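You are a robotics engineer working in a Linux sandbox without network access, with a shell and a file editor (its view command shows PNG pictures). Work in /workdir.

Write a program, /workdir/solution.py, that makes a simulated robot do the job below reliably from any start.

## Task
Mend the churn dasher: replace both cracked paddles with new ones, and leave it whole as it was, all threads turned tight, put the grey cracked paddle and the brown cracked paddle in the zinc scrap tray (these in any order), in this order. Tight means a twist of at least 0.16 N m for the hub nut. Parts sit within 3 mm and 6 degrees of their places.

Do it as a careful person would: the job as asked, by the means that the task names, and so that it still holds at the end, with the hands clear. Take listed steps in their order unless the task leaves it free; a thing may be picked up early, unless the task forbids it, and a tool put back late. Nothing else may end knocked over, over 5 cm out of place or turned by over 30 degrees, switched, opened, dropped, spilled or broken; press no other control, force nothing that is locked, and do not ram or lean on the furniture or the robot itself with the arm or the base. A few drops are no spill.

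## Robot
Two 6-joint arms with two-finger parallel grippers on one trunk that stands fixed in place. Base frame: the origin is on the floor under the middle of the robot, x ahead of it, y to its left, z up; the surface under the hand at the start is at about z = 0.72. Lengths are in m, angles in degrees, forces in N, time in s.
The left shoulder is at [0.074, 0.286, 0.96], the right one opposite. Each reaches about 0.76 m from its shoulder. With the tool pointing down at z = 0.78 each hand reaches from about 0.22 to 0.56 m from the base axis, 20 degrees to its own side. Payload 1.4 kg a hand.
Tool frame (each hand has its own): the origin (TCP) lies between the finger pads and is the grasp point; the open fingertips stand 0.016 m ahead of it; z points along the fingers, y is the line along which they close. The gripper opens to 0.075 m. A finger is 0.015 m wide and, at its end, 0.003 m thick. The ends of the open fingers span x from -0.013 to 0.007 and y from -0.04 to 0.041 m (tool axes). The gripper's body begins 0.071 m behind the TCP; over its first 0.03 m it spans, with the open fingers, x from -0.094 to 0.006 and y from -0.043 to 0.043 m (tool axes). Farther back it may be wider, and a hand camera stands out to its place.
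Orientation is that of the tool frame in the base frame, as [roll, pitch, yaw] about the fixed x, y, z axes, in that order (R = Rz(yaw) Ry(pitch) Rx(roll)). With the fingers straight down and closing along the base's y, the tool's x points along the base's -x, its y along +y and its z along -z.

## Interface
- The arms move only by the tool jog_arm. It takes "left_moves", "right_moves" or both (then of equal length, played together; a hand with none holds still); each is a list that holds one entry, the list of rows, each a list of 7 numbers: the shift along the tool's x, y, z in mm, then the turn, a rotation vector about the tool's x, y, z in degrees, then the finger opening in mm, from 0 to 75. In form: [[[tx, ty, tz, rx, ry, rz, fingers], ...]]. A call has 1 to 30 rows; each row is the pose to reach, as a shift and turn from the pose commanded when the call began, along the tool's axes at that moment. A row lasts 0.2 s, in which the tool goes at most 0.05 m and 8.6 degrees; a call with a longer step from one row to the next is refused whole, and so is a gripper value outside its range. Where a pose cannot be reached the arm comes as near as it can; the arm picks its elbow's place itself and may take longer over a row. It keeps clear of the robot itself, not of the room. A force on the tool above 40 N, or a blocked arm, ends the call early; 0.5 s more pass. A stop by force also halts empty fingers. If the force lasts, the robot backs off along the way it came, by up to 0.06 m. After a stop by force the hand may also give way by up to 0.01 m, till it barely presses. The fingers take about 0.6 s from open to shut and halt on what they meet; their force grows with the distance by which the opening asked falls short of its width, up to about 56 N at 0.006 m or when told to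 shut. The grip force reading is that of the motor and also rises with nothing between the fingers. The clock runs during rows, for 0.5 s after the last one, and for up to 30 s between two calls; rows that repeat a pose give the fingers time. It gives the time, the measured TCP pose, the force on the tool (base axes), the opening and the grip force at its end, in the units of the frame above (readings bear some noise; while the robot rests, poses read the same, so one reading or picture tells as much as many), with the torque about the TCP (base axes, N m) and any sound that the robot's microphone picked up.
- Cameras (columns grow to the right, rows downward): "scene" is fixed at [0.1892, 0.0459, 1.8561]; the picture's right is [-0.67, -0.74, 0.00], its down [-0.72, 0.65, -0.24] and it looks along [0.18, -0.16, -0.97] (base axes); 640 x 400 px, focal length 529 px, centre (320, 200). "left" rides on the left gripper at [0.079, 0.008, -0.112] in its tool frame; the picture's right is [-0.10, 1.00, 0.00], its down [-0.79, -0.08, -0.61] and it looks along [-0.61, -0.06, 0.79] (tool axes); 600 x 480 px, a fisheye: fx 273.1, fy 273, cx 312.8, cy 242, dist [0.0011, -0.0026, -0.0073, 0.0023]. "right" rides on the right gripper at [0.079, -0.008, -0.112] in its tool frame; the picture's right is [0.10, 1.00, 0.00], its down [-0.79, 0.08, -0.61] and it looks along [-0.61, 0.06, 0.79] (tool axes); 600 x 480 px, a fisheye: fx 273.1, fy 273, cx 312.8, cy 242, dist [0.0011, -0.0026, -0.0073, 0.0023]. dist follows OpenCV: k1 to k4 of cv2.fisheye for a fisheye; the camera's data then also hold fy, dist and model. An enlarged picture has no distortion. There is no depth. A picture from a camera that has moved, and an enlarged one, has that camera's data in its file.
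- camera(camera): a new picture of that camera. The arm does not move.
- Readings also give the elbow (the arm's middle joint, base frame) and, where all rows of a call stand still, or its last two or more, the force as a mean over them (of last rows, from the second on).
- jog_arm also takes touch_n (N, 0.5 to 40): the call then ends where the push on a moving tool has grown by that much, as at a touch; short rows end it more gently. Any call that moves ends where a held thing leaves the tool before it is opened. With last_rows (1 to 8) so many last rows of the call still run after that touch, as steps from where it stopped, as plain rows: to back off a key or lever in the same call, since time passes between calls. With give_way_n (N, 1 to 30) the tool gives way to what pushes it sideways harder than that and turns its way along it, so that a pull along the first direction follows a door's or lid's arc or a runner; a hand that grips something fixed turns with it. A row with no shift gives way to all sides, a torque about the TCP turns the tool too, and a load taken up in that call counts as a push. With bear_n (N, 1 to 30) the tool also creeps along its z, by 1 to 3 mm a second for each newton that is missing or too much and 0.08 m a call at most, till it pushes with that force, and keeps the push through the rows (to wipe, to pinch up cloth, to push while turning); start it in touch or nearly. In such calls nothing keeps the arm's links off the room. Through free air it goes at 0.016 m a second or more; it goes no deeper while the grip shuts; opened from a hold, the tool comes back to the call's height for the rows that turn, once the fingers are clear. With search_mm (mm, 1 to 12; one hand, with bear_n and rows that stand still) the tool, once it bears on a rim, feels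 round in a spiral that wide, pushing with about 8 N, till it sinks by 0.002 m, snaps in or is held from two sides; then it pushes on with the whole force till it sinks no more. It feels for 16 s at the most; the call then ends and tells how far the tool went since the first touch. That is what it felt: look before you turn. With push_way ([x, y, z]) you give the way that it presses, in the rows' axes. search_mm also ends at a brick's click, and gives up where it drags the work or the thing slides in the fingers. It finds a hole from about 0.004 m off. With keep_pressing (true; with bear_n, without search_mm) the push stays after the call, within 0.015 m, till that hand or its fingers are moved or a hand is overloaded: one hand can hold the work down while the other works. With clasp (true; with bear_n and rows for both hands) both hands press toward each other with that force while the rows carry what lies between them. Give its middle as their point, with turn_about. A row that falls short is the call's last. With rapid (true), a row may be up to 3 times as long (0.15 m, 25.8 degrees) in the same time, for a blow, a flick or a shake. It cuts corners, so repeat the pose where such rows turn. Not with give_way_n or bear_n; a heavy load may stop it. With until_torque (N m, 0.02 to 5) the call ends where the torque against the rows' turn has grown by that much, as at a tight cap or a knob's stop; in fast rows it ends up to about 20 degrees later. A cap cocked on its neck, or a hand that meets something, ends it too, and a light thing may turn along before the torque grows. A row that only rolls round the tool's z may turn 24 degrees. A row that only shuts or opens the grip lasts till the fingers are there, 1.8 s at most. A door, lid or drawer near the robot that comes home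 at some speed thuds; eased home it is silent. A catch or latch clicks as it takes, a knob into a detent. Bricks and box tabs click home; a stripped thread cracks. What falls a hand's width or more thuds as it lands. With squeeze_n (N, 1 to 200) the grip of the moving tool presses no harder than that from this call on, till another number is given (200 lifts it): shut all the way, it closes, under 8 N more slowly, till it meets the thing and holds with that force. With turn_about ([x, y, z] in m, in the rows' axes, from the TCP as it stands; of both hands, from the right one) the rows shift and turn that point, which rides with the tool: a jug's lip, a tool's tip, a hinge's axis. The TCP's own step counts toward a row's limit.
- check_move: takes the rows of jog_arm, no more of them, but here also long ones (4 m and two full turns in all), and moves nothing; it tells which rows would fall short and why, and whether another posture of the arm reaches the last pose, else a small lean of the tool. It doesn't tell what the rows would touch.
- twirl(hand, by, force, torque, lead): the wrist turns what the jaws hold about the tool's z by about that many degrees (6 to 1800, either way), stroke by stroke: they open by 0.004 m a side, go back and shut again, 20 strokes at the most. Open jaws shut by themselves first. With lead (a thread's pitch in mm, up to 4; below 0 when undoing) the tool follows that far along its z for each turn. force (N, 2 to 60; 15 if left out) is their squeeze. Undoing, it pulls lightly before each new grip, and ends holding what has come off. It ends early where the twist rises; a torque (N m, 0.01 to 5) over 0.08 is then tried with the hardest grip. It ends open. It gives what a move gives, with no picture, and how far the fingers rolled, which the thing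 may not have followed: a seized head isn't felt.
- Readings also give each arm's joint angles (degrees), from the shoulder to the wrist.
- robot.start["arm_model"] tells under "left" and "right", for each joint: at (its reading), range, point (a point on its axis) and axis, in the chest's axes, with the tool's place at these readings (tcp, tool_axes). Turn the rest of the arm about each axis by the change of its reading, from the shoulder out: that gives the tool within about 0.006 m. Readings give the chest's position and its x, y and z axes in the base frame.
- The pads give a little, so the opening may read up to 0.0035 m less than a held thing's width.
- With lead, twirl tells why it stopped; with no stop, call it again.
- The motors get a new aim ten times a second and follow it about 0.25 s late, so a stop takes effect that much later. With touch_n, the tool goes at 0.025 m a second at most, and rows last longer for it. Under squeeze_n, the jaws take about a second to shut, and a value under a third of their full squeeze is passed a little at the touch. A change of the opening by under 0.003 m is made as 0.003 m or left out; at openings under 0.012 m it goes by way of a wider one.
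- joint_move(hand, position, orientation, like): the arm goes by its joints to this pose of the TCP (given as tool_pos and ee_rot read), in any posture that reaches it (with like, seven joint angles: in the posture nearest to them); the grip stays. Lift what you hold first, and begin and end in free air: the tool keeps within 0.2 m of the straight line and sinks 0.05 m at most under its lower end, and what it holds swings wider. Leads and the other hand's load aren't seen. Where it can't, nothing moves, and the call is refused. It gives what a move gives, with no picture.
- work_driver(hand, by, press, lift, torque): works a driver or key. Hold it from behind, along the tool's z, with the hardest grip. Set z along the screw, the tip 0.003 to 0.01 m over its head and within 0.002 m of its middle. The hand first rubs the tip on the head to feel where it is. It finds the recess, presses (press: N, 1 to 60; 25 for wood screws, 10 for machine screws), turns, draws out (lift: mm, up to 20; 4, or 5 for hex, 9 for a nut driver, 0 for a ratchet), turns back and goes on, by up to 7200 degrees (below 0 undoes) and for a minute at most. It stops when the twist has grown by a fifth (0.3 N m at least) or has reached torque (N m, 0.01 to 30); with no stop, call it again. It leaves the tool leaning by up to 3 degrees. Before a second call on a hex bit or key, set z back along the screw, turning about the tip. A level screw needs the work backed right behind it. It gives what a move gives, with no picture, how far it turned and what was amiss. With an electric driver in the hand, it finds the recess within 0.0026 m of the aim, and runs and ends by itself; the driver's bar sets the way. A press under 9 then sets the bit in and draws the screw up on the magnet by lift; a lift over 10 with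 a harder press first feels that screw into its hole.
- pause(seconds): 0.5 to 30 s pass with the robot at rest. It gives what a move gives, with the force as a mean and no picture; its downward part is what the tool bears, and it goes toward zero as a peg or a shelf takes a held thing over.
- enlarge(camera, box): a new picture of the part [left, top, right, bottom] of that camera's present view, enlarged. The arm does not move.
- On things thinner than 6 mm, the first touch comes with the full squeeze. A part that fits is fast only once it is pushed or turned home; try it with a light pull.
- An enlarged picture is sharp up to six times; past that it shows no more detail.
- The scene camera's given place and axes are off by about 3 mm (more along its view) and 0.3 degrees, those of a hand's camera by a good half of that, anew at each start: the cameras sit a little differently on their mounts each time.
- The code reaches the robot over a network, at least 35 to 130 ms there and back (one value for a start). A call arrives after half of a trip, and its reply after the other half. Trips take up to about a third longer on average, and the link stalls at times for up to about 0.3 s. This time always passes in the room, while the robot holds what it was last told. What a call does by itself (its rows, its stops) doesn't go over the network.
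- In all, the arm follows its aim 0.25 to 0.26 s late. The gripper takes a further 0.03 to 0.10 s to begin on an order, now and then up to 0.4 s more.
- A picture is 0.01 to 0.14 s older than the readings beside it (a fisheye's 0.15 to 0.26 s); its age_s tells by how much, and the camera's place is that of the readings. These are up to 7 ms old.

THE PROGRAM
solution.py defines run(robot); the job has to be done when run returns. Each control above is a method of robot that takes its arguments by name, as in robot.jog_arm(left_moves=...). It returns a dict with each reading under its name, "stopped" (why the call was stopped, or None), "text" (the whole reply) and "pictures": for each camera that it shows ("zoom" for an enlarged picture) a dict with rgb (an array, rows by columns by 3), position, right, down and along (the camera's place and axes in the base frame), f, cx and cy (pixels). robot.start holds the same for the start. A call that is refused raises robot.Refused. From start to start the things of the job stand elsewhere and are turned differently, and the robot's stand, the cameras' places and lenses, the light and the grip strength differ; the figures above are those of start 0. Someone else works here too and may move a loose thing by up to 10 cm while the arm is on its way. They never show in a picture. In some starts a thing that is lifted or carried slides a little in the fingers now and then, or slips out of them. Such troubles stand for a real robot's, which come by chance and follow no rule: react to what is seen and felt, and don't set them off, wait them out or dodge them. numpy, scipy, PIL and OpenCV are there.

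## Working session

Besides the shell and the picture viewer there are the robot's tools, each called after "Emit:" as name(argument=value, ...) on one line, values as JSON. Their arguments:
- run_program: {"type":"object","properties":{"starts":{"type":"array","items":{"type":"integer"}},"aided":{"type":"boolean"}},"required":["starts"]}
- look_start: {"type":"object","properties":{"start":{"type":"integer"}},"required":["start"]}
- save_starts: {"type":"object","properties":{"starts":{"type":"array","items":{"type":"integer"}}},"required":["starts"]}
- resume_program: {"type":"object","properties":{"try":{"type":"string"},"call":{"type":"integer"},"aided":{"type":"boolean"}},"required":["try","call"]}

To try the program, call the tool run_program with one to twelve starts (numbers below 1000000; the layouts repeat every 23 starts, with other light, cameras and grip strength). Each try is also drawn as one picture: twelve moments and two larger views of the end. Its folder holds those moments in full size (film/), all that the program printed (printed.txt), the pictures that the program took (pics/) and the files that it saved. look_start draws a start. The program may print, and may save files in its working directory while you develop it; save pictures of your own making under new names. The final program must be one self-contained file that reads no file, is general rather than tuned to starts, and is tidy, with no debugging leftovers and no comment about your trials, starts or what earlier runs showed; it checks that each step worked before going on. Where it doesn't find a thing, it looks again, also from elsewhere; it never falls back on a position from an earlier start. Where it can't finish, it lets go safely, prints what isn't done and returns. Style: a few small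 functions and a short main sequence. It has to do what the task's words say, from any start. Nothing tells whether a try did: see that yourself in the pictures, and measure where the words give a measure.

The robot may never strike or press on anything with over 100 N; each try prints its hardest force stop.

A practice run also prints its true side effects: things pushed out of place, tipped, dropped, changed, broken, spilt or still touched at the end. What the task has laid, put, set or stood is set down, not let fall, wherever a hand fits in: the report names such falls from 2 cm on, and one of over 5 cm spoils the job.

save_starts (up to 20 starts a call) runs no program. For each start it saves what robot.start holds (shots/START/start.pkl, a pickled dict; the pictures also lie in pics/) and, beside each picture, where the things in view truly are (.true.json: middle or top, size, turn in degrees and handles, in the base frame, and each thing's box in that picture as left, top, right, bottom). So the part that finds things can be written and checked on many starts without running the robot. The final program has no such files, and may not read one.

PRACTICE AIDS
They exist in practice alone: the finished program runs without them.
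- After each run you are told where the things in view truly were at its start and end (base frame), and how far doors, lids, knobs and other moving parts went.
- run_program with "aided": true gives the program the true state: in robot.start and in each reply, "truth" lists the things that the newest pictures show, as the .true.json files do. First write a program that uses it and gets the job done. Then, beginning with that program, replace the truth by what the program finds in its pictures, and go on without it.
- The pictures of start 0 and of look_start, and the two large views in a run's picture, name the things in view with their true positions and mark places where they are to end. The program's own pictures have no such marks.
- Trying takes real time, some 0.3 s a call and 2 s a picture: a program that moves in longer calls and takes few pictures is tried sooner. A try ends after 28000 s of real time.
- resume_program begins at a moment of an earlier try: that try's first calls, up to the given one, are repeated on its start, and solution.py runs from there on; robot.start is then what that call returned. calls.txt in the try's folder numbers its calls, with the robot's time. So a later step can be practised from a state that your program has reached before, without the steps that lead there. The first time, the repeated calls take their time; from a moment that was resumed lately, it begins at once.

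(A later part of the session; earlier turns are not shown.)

View /workdir/v/m0.png

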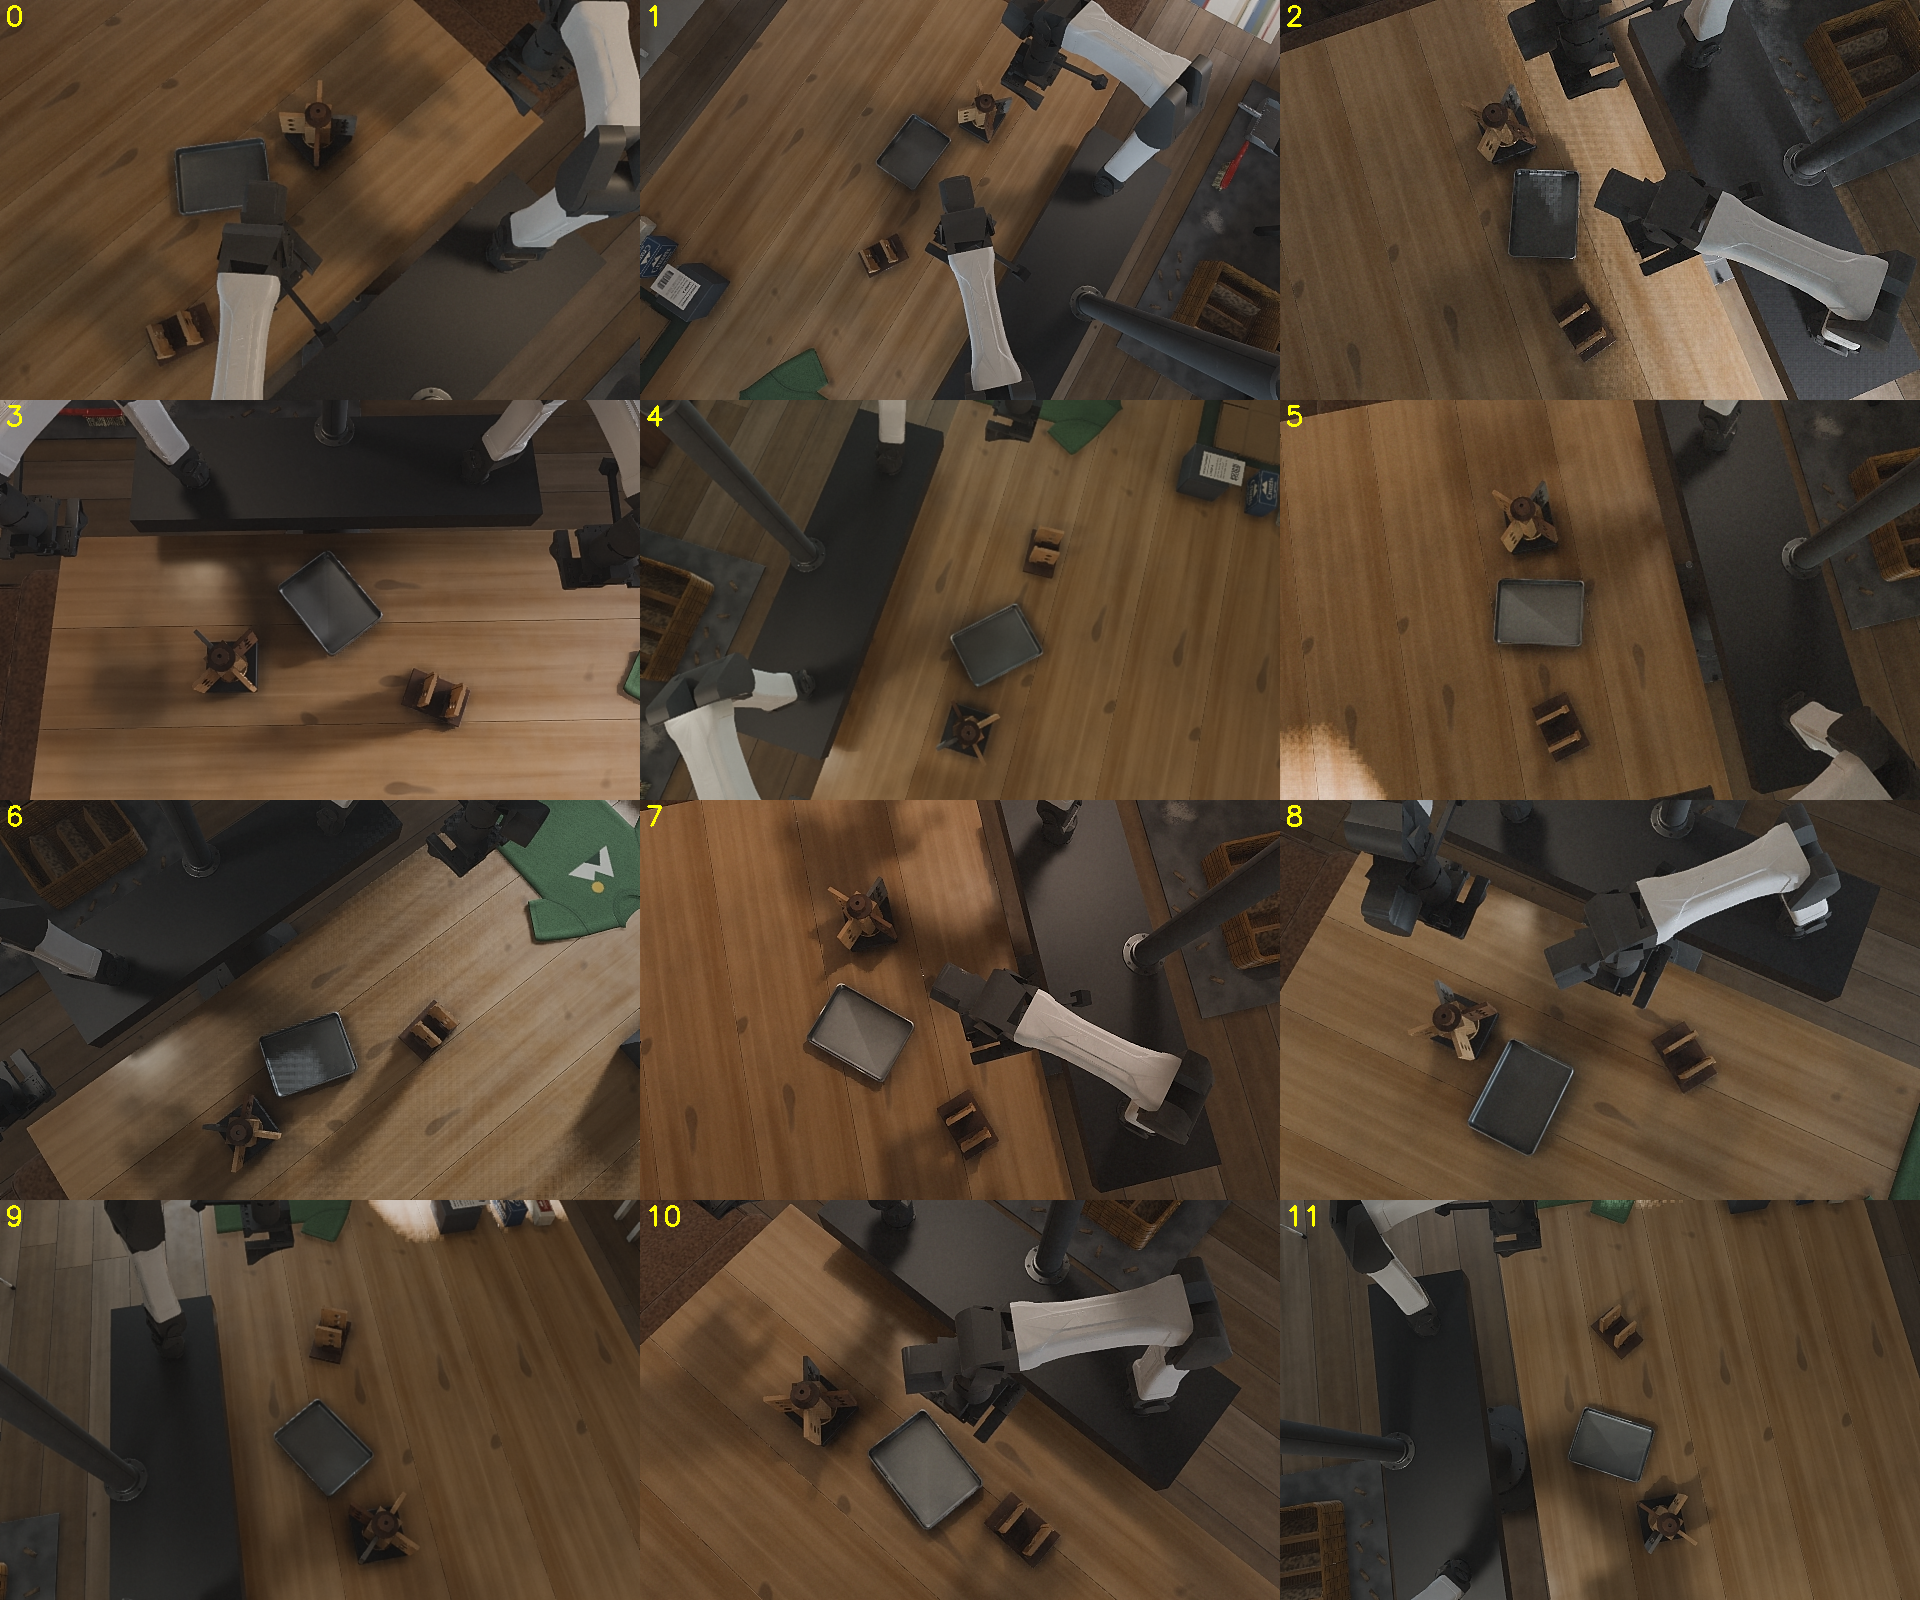

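View /workdir/v/m1.png

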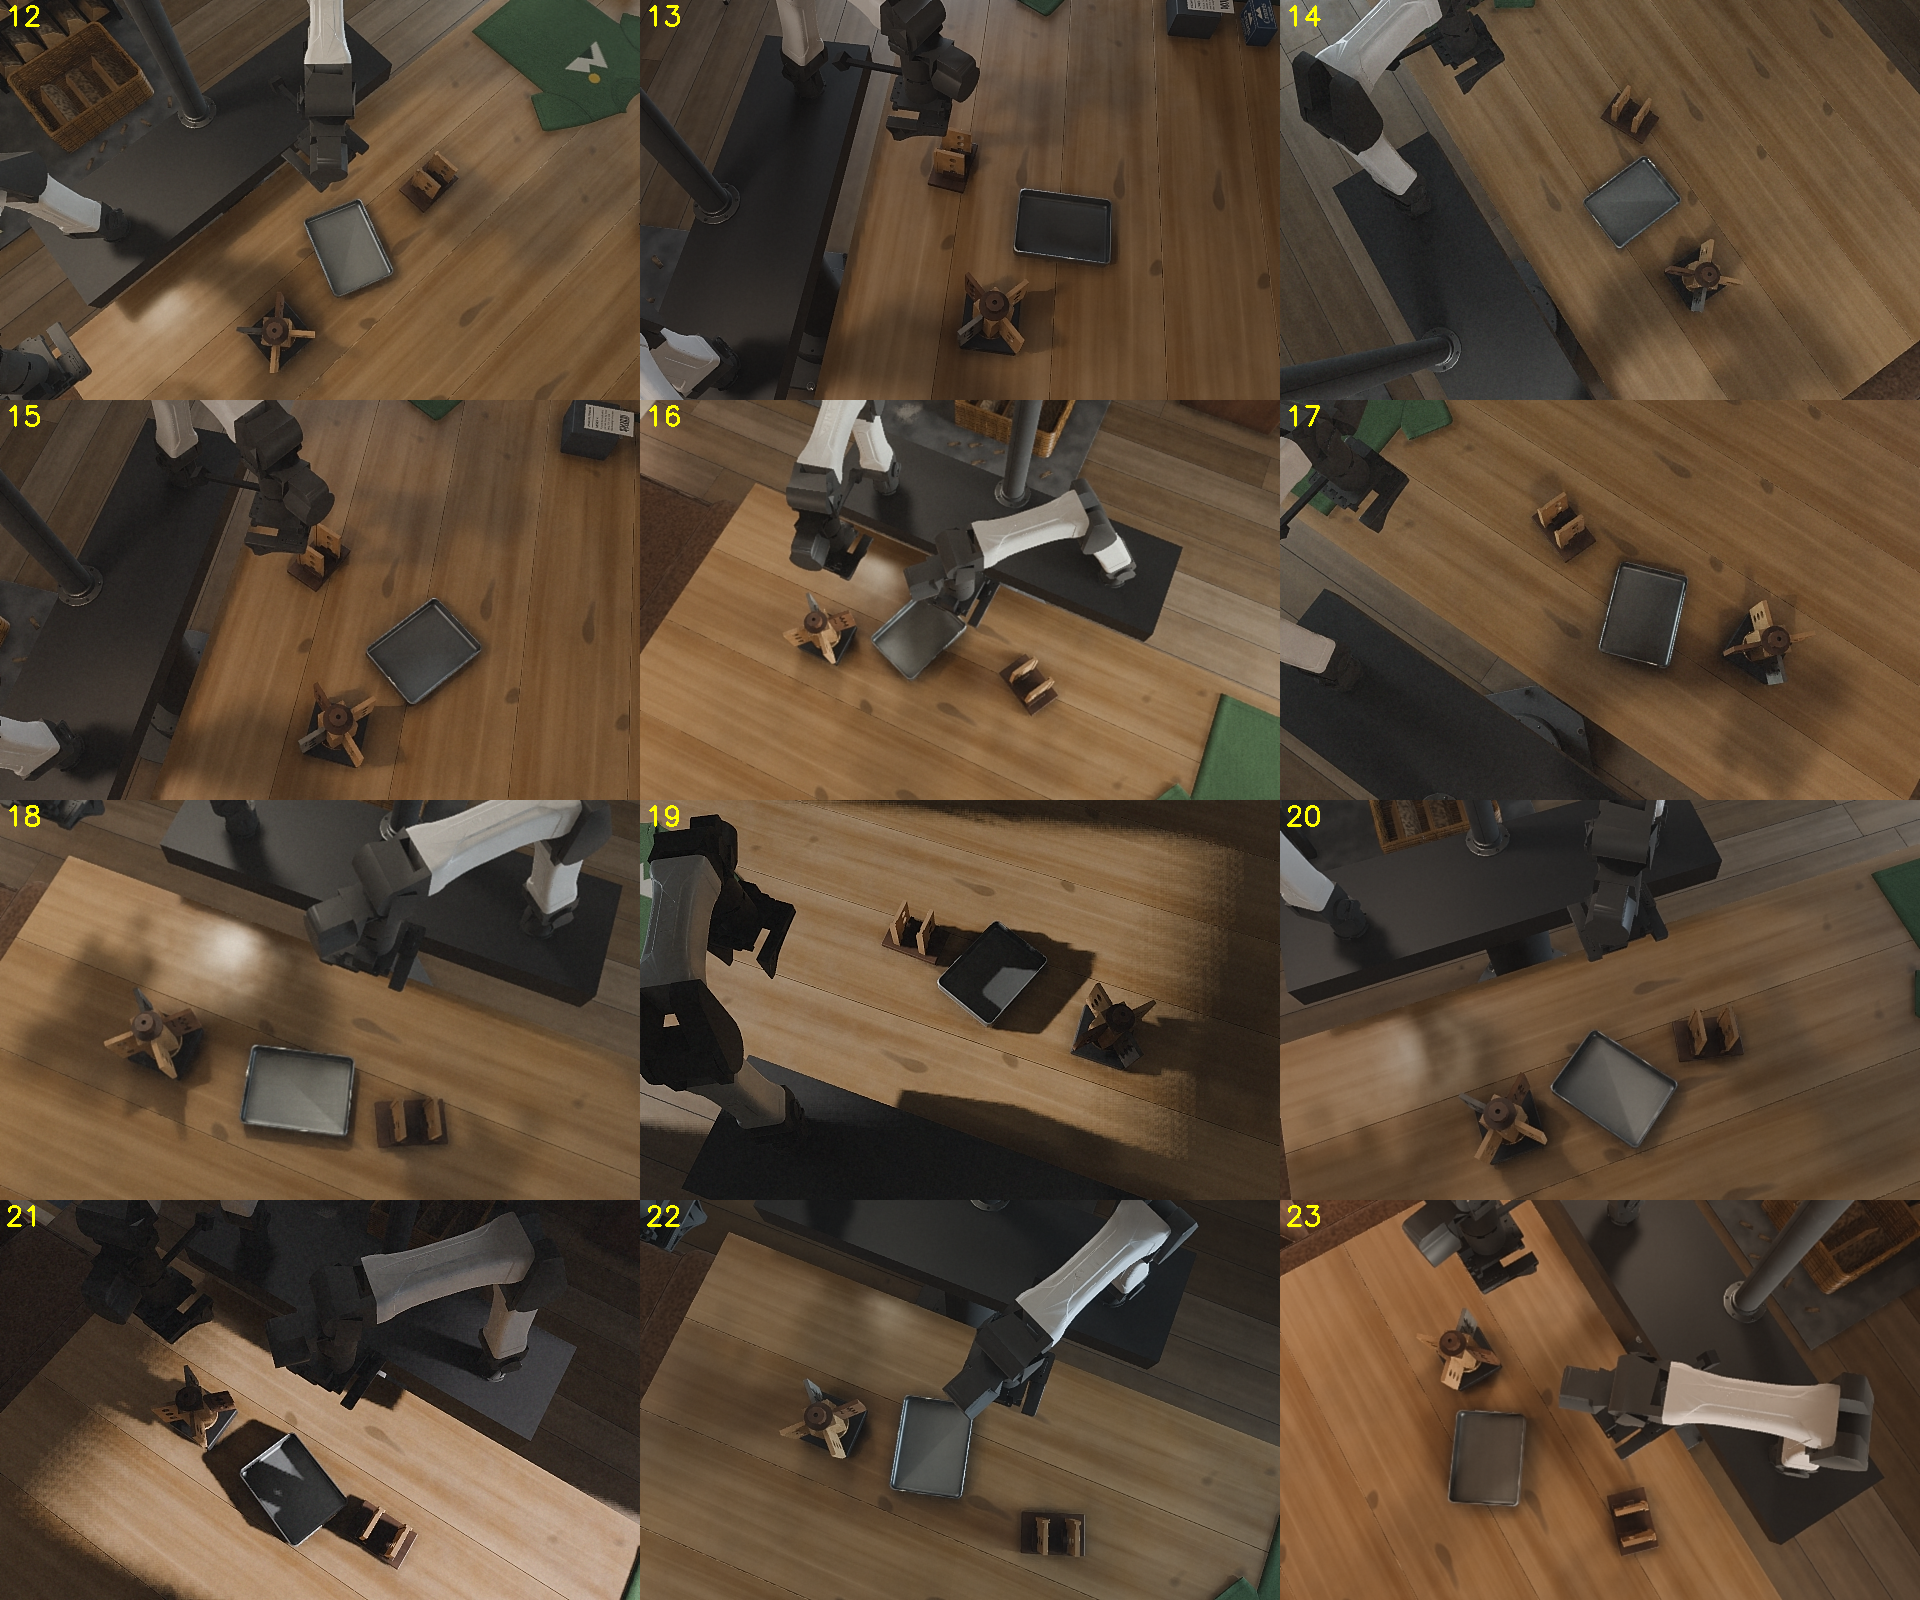

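```bash
cd /workdir; cat > solution.py <<'EOF'
import numpy as np, cv2
from scipy.spatial.transform import Rotation as Rot

def proj(p, X):
    d=np.array(X)-p['position']
    z=d@p['along']
    return np.array([p['cx']+p['f']*(d@p['right'])/z, p['cy']+p['f']*(d@p['down'])/z])

def run(robot):
    s=robot.start
    print(s['truth'])
    p=s['pictures']['scene']
    T=s['truth']
    if isinstance(T,dict): T=T.get('things',T)
    for t in T:
        if t['name'] in('hub nut','paddle rest','zinc scrap tray'):
            c=np.array(t['centre']); c[2]=0.79 if t['name']!='zinc scrap tray' else 0.73
            u=proj(p,c); h=53
            r=robot.enlarge(camera='scene',box=[int(u[0]-h),int(u[1]-h),int(u[0]+h),int(u[1]+h)])
            print(r['text']); print({k:(v if k!='rgb' else v.shape) for k,v in r['pictures']['zoom'].items()})
    print([m for m in dir(robot) if not m.startswith('_')])
EOF
```

```text
(no output)
```

Emit:
run_program(starts=[18,13], aided=true)

```text
start 18: the program ran to its end; ended at 0 s after 3 calls; force stops 0; side effects: none; picture: runs/003_start18/film.png
truly, at the start (base frame, m): paddle middle [0.458, 0.239, 0.777], turned 24.0 degrees; paddle middle [0.537, -0.312, 0.809], turned -45.0 degrees; paddle middle [0.537, -0.248, 0.809], turned 45.0 degrees; paddle middle [0.483, 0.185, 0.777], turned 24.0 degrees; hub nut middle [0.505, -0.28, 0.866], turned -90.0 degrees; cracked paddle middle [0.473, -0.312, 0.809], turned -135.0 degrees; cracked paddle middle [0.473, -0.248, 0.809], turned 135.0 degrees; scrap tray top [0.494, -0.006, 0.724], turned 104.0 degrees; zinc scrap tray middle [0.494, -0.006, 0.735], turned 104.0 degrees; paddle rest middle [0.47, 0.212, 0.737], turned -66.0 degrees; dasher hub middle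 [0.505, -0.28, 0.795], turned -90.0 degrees
truly, at the end (base frame, m): paddle middle [0.458, 0.239, 0.777], turned 24.0 degrees; paddle middle [0.537, -0.312, 0.809], turned -45.0 degrees; paddle middle [0.537, -0.248, 0.809], turned 45.0 degrees; paddle middle [0.483, 0.185, 0.777], turned 24.0 degrees; hub nut middle [0.505, -0.28, 0.866], turned -90.0 degrees; cracked paddle middle [0.473, -0.312, 0.809], turned -135.0 degrees; cracked paddle middle [0.473, -0.248, 0.809], turned 135.0 degrees; scrap tray top [0.494, -0.006, 0.724], turned 104.0 degrees; zinc scrap tray middle [0.494, -0.006, 0.735], turned 104.0 degrees; paddle rest middle [0.47, 0.212, 0.737], turned -66.0 degrees; dasher hub middle [0.505, -0.28, 0.795], turned -90.0 degrees
[{'name': 'paddle', 'centre': [0.458, 0.239, 0.777], 'size': [0.065, 0.015, 0.09], 'yaw': 24.0, 'tilt': 0, 'foot_top_z': [0.732, 0.821]}, {'name': 'paddle', 'centre': [0.537, -0.312, 0.809], 'size': [0.065, 0.015, 0.09], 'yaw': -45.0, 'tilt': 0, 'foot_top_z': [0.764, 0.854]}, {'name': 'paddle', 'centre': [0.537, -0.248, 0.809], 'size': [0.065, 0.015, 0.09], 'yaw': 45.0, 'tilt': 0, 'foot_top_z': [0.764, 0.854]}, {'name': 'paddle', 'centre': [0.483, 0.185, 0.777], 'size': [0.065, 0.015, 0.09], 'yaw': 24.0, 'tilt': 0, 'foot_top_z': [0.732, 0.821]}, {'name': 'hub nut', 'centre': [0.505, -0.28, 0.866], 'size': [0.054, 0.054, 0.024], 'yaw': -90.0, 'tilt': 0, 'foot_top_z': [0.854, 0.878]}, {'name': 'cracked paddle', 'centre': [0.473, -0.312, 0.809], 'size': [0.065, 0.015, 0.09], 'yaw': -135.0, 'tilt': 0, 'foot_top_z': [0.764, 0.854]}, {'name': 'cracked paddle', 'centre': [0.473, -0.248, 0.809], 'size': [0.065, 0.015, 0.09], 'yaw': 135.0, 'tilt': 0, 'foot_top_z': [0.764, 0.854]}, {'name': 'scrap tray', 'top': [0.494, -0.006, 0.724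], 'size': [0.194, 0.144], 'yaw': 104.0}, {'name': 'zinc scrap tray', 'centre': [0.494, -0.006, 0.735], 'size': [0.2, 0.15, 0.03], 'yaw': 104.0, 'tilt': 0, 'foot_top_z': [0.72, 0.75]}, {'name': 'paddle rest', 'centre': [0.47, 0.212, 0.737], 'size': [0.13, 0.084, 0.034], 'yaw': -66.0, 'tilt': 0, 'foot_top_z': [0.72, 0.754]}, {'name': 'dasher hub', 'centre': [0.505, -0.28, 0.795], 'size': [0.11, 0.11, 0.15], 'yaw': -90.0, 'tilt': 0, 'foot_top_z': [0.72, 0.87]}]
3.77 times; it has an f, cx and cy of its own
{'position': array([0.6584, 0.1039, 1.7754]), 'right': array([-0.3715,  0.9284,  0.    ]), 'down': array([ 0.8739,  0.3496, -0.3378]), 'along': array([-0.3136, -0.1255, -0.9412]), 'f': 2073.6, 'cx': 927.5, 'cy': 71.7, 'age_s': 0.087, 'rgb': (400, 640, 3)}
3.77 times; it has an f, cx and cy of its own
{'position': array([0.6584, 0.1039, 1.7754]), 'right': array([-0.3715,  0.9284,  0.    ]), 'down': array([ 0.8739,  0.3496, -0.3378]), 'along': array([-0.3136, -0.1255, -0.9412]), 'f': 2073.6, 'cx': 403.0, 'cy': -135.8, 'age_s': 0.08, 'rgb': (400, 640, 3)}
3.77 times; it has an f, cx and cy of its own
{'position': array([0.6584, 0.1039, 1.7754]), 'right': array([-0.3715,  0.9284,  0.    ]), 'down': array([ 0.8739,  0.3496, -0.3378]), 'along': array([-0.3136, -0.1255, -0.9412]), 'f': 2073.6, 'cx': -42.3, 'cy': -237.7, 'age_s': 0.064, 'rgb': (400, 640, 3)}
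['Refused', 'start']

start 13: the program ran to its end; ended at 0 s after 3 calls; force stops 0; side effects: none; picture: runs/003_start13/film.png
truly, at the start (base frame, m): paddle middle [0.387, 0.255, 0.777], turned -8.0 degrees; paddle middle [0.537, -0.162, 0.809], turned -45.0 degrees; paddle middle [0.537, -0.098, 0.809], turned 45.0 degrees; paddle middle [0.378, 0.196, 0.777], turned -8.0 degrees; hub nut middle [0.505, -0.13, 0.866], turned -90.0 degrees; cracked paddle middle [0.473, -0.162, 0.809], turned -135.0 degrees; cracked paddle middle [0.473, -0.098, 0.809], turned 135.0 degrees; scrap tray top [0.636, 0.095, 0.724], turned 179.0 degrees; paddle rest middle [0.382, 0.226, 0.737], turned -98.0 degrees; dasher hub middle [0.505, -0.13, 0.795], turned -90.0 degrees; zinc scrap tray middle [0.636, 0.095, 0.735], turned 179.0 degrees
truly, at the end (base frame, m): paddle middle [0.387, 0.255, 0.777], turned -8.0 degrees; paddle middle [0.537, -0.162, 0.809], turned -45.0 degrees; paddle middle [0.537, -0.098, 0.809], turned 45.0 degrees; paddle middle [0.378, 0.196, 0.777], turned -8.0 degrees; hub nut middle [0.505, -0.13, 0.866], turned -90.0 degrees; cracked paddle middle [0.473, -0.162, 0.809], turned -135.0 degrees; cracked paddle middle [0.473, -0.098, 0.809], turned 135.0 degrees; scrap tray top [0.636, 0.095, 0.724], turned 179.0 degrees; paddle rest middle [0.382, 0.226, 0.737], turned -98.0 degrees; dasher hub middle [0.505, -0.13, 0.795], turned -90.0 degrees; zinc scrap tray middle [0.636, 0.095, 0.735], turned 179.0 degrees
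[{'name': 'paddle', 'centre': [0.387, 0.255, 0.777], 'size': [0.065, 0.015, 0.09], 'yaw': -8.0, 'tilt': 0, 'foot_top_z': [0.732, 0.821]}, {'name': 'paddle', 'centre': [0.537, -0.162, 0.809], 'size': [0.065, 0.015, 0.09], 'yaw': -45.0, 'tilt': 0, 'foot_top_z': [0.764, 0.854]}, {'name': 'paddle', 'centre': [0.537, -0.098, 0.809], 'size': [0.065, 0.015, 0.09], 'yaw': 45.0, 'tilt': 0, 'foot_top_z': [0.764, 0.854]}, {'name': 'paddle', 'centre': [0.378, 0.196, 0.777], 'size': [0.065, 0.015, 0.09], 'yaw': -8.0, 'tilt': 0, 'foot_top_z': [0.732, 0.821]}, {'name': 'hub nut', 'centre': [0.505, -0.13, 0.866], 'size': [0.054, 0.054, 0.024], 'yaw': -90.0, 'tilt': 0, 'foot_top_z': [0.854, 0.878]}, {'name': 'cracked paddle', 'centre': [0.473, -0.162, 0.809], 'size': [0.065, 0.015, 0.09], 'yaw': -135.0, 'tilt': 0, 'foot_top_z': [0.764, 0.854]}, {'name': 'cracked paddle', 'centre': [0.473, -0.098, 0.809], 'size': [0.065, 0.015, 0.09], 'yaw': 135.0, 'tilt': 0, 'foot_top_z': [0.764, 0.854]}, {'name': 'scrap tray', 'top': [0.636, 0.095, 0.724], 'size': [0.194, 0.144], 'yaw': 179.0}, {'name': 'paddle rest', 'centre': [0.382, 0.226, 0.737], 'size': [0.13, 0.084, 0.034], 'yaw': -98.0, 'tilt': 0, 'foot_top_z': [0.72, 0.754]}, {'name': 'dasher hub', 'centre': [0.505, -0.13, 0.795], 'size': [0.11, 0.11, 0.15], 'yaw': -90.0, 'tilt': 0, 'foot_top_z': [0.72, 0.87]}, {'name': 'zinc scrap tray', 'centre': [0.636, 0.095, 0.735], 'size': [0.2, 0.15, 0.03], 'yaw': 179.0, 'tilt': 0, 'foot_top_z': [0.72, 0.75]}]
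3.77 times; it has an f, cx and cy of its own
{'position': array([ 0.4836, -0.412 ,  1.8131]), 'right': array([0.9916, 0.1295, 0.    ]), 'down': array([ 0.1152, -0.882 , -0.4569]), 'along': array([-0.0592,  0.453 , -0.8895]), 'f': 2073.6, 'cx': 206.8, 'cy': -241.5, 'age_s': 0.108, 'rgb': (400, 640, 3)}
3.77 times; it has an f, cx and cy of its own
{'position': array([ 0.4836, -0.412 ,  1.8131]), 'right': array([0.9916, 0.1295, 0.    ]), 'down': array([ 0.1152, -0.882 , -0.4569]), 'along': array([-0.0592,  0.453 , -0.8895]), 'f': 2073.6, 'cx': 354.0, 'cy': 384.9, 'age_s': 0.088, 'rgb': (400, 640, 3)}
3.77 times; it has an f, cx and cy of its own
{'position': array([ 0.4836, -0.412 ,  1.8131]), 'right': array([0.9916, 0.1295, 0.    ]), 'down': array([ 0.1152, -0.882 , -0.4569]), 'along': array([-0.0592,  0.453 , -0.8895]), 'f': 2073.6, 'cx': -57.4, 'cy': 86.8, 'age_s': 0.112, 'rgb': (400, 640, 3)}
['Refused', 'start']
```

```bash
cd /workdir; ls -R runs | head -70; cat runs/003_start18/calls.txt; python3 -c "
import cv2,numpy as np,glob
fs=sorted(glob.glob('runs/003_start18/pics/*zoom*.png'))+sorted(glob.glob('runs/003_start13/pics/*zoom*.png'))
print(fs)
ims=[cv2.imread(f) for f in fs]
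cv2.imwrite('v/a.png',np.vstack([np.hstack(ims[:3]),np.hstack(ims[3:])]))
"
```

```text
runs:
003_start13
003_start18

runs/003_start13:
calls.txt
film
film.png
pics
printed.txt
solution.py

runs/003_start13/film:
00_0s.png
01_0s.png
02_0s.png
03_0s.png
04_0s.png
05_0s.png
06_0s.png
07_0s.png
08_0s.png
09_0s.png
10_0s.png
11_0s.png

runs/003_start13/pics:
000_left.json
000_left.png
000_right.json
000_right.png
000_scene.json
000_scene.png
001_zoom.json
001_zoom.png
002_zoom.json
002_zoom.png
003_zoom.json
003_zoom.png

runs/003_start18:
calls.txt
film
film.png
pics
printed.txt
solution.py

runs/003_start18/film:
00_0s.png
01_0s.png
02_0s.png
03_0s.png
04_0s.png
05_0s.png
06_0s.png
07_0s.png
08_0s.png
09_0s.png
10_0s.png
11_0s.png

runs/003_start18/pics:
000_left.json
000_left.png
000_right.json
000_right.png
000_scene.json
000_scene.png
001_zoom.json
1 0.1 s enlarge
2 0.2 s enlarge
3 0.2 s enlarge
['runs/003_start18/pics/001_zoom.png', 'runs/003_start18/pics/002_zoom.png', 'runs/003_start18/pics/003_zoom.png', 'runs/003_start13/pics/001_zoom.png', 'runs/003_start13/pics/002_zoom.png', 'runs/003_start13/pics/003_zoom.png']
```

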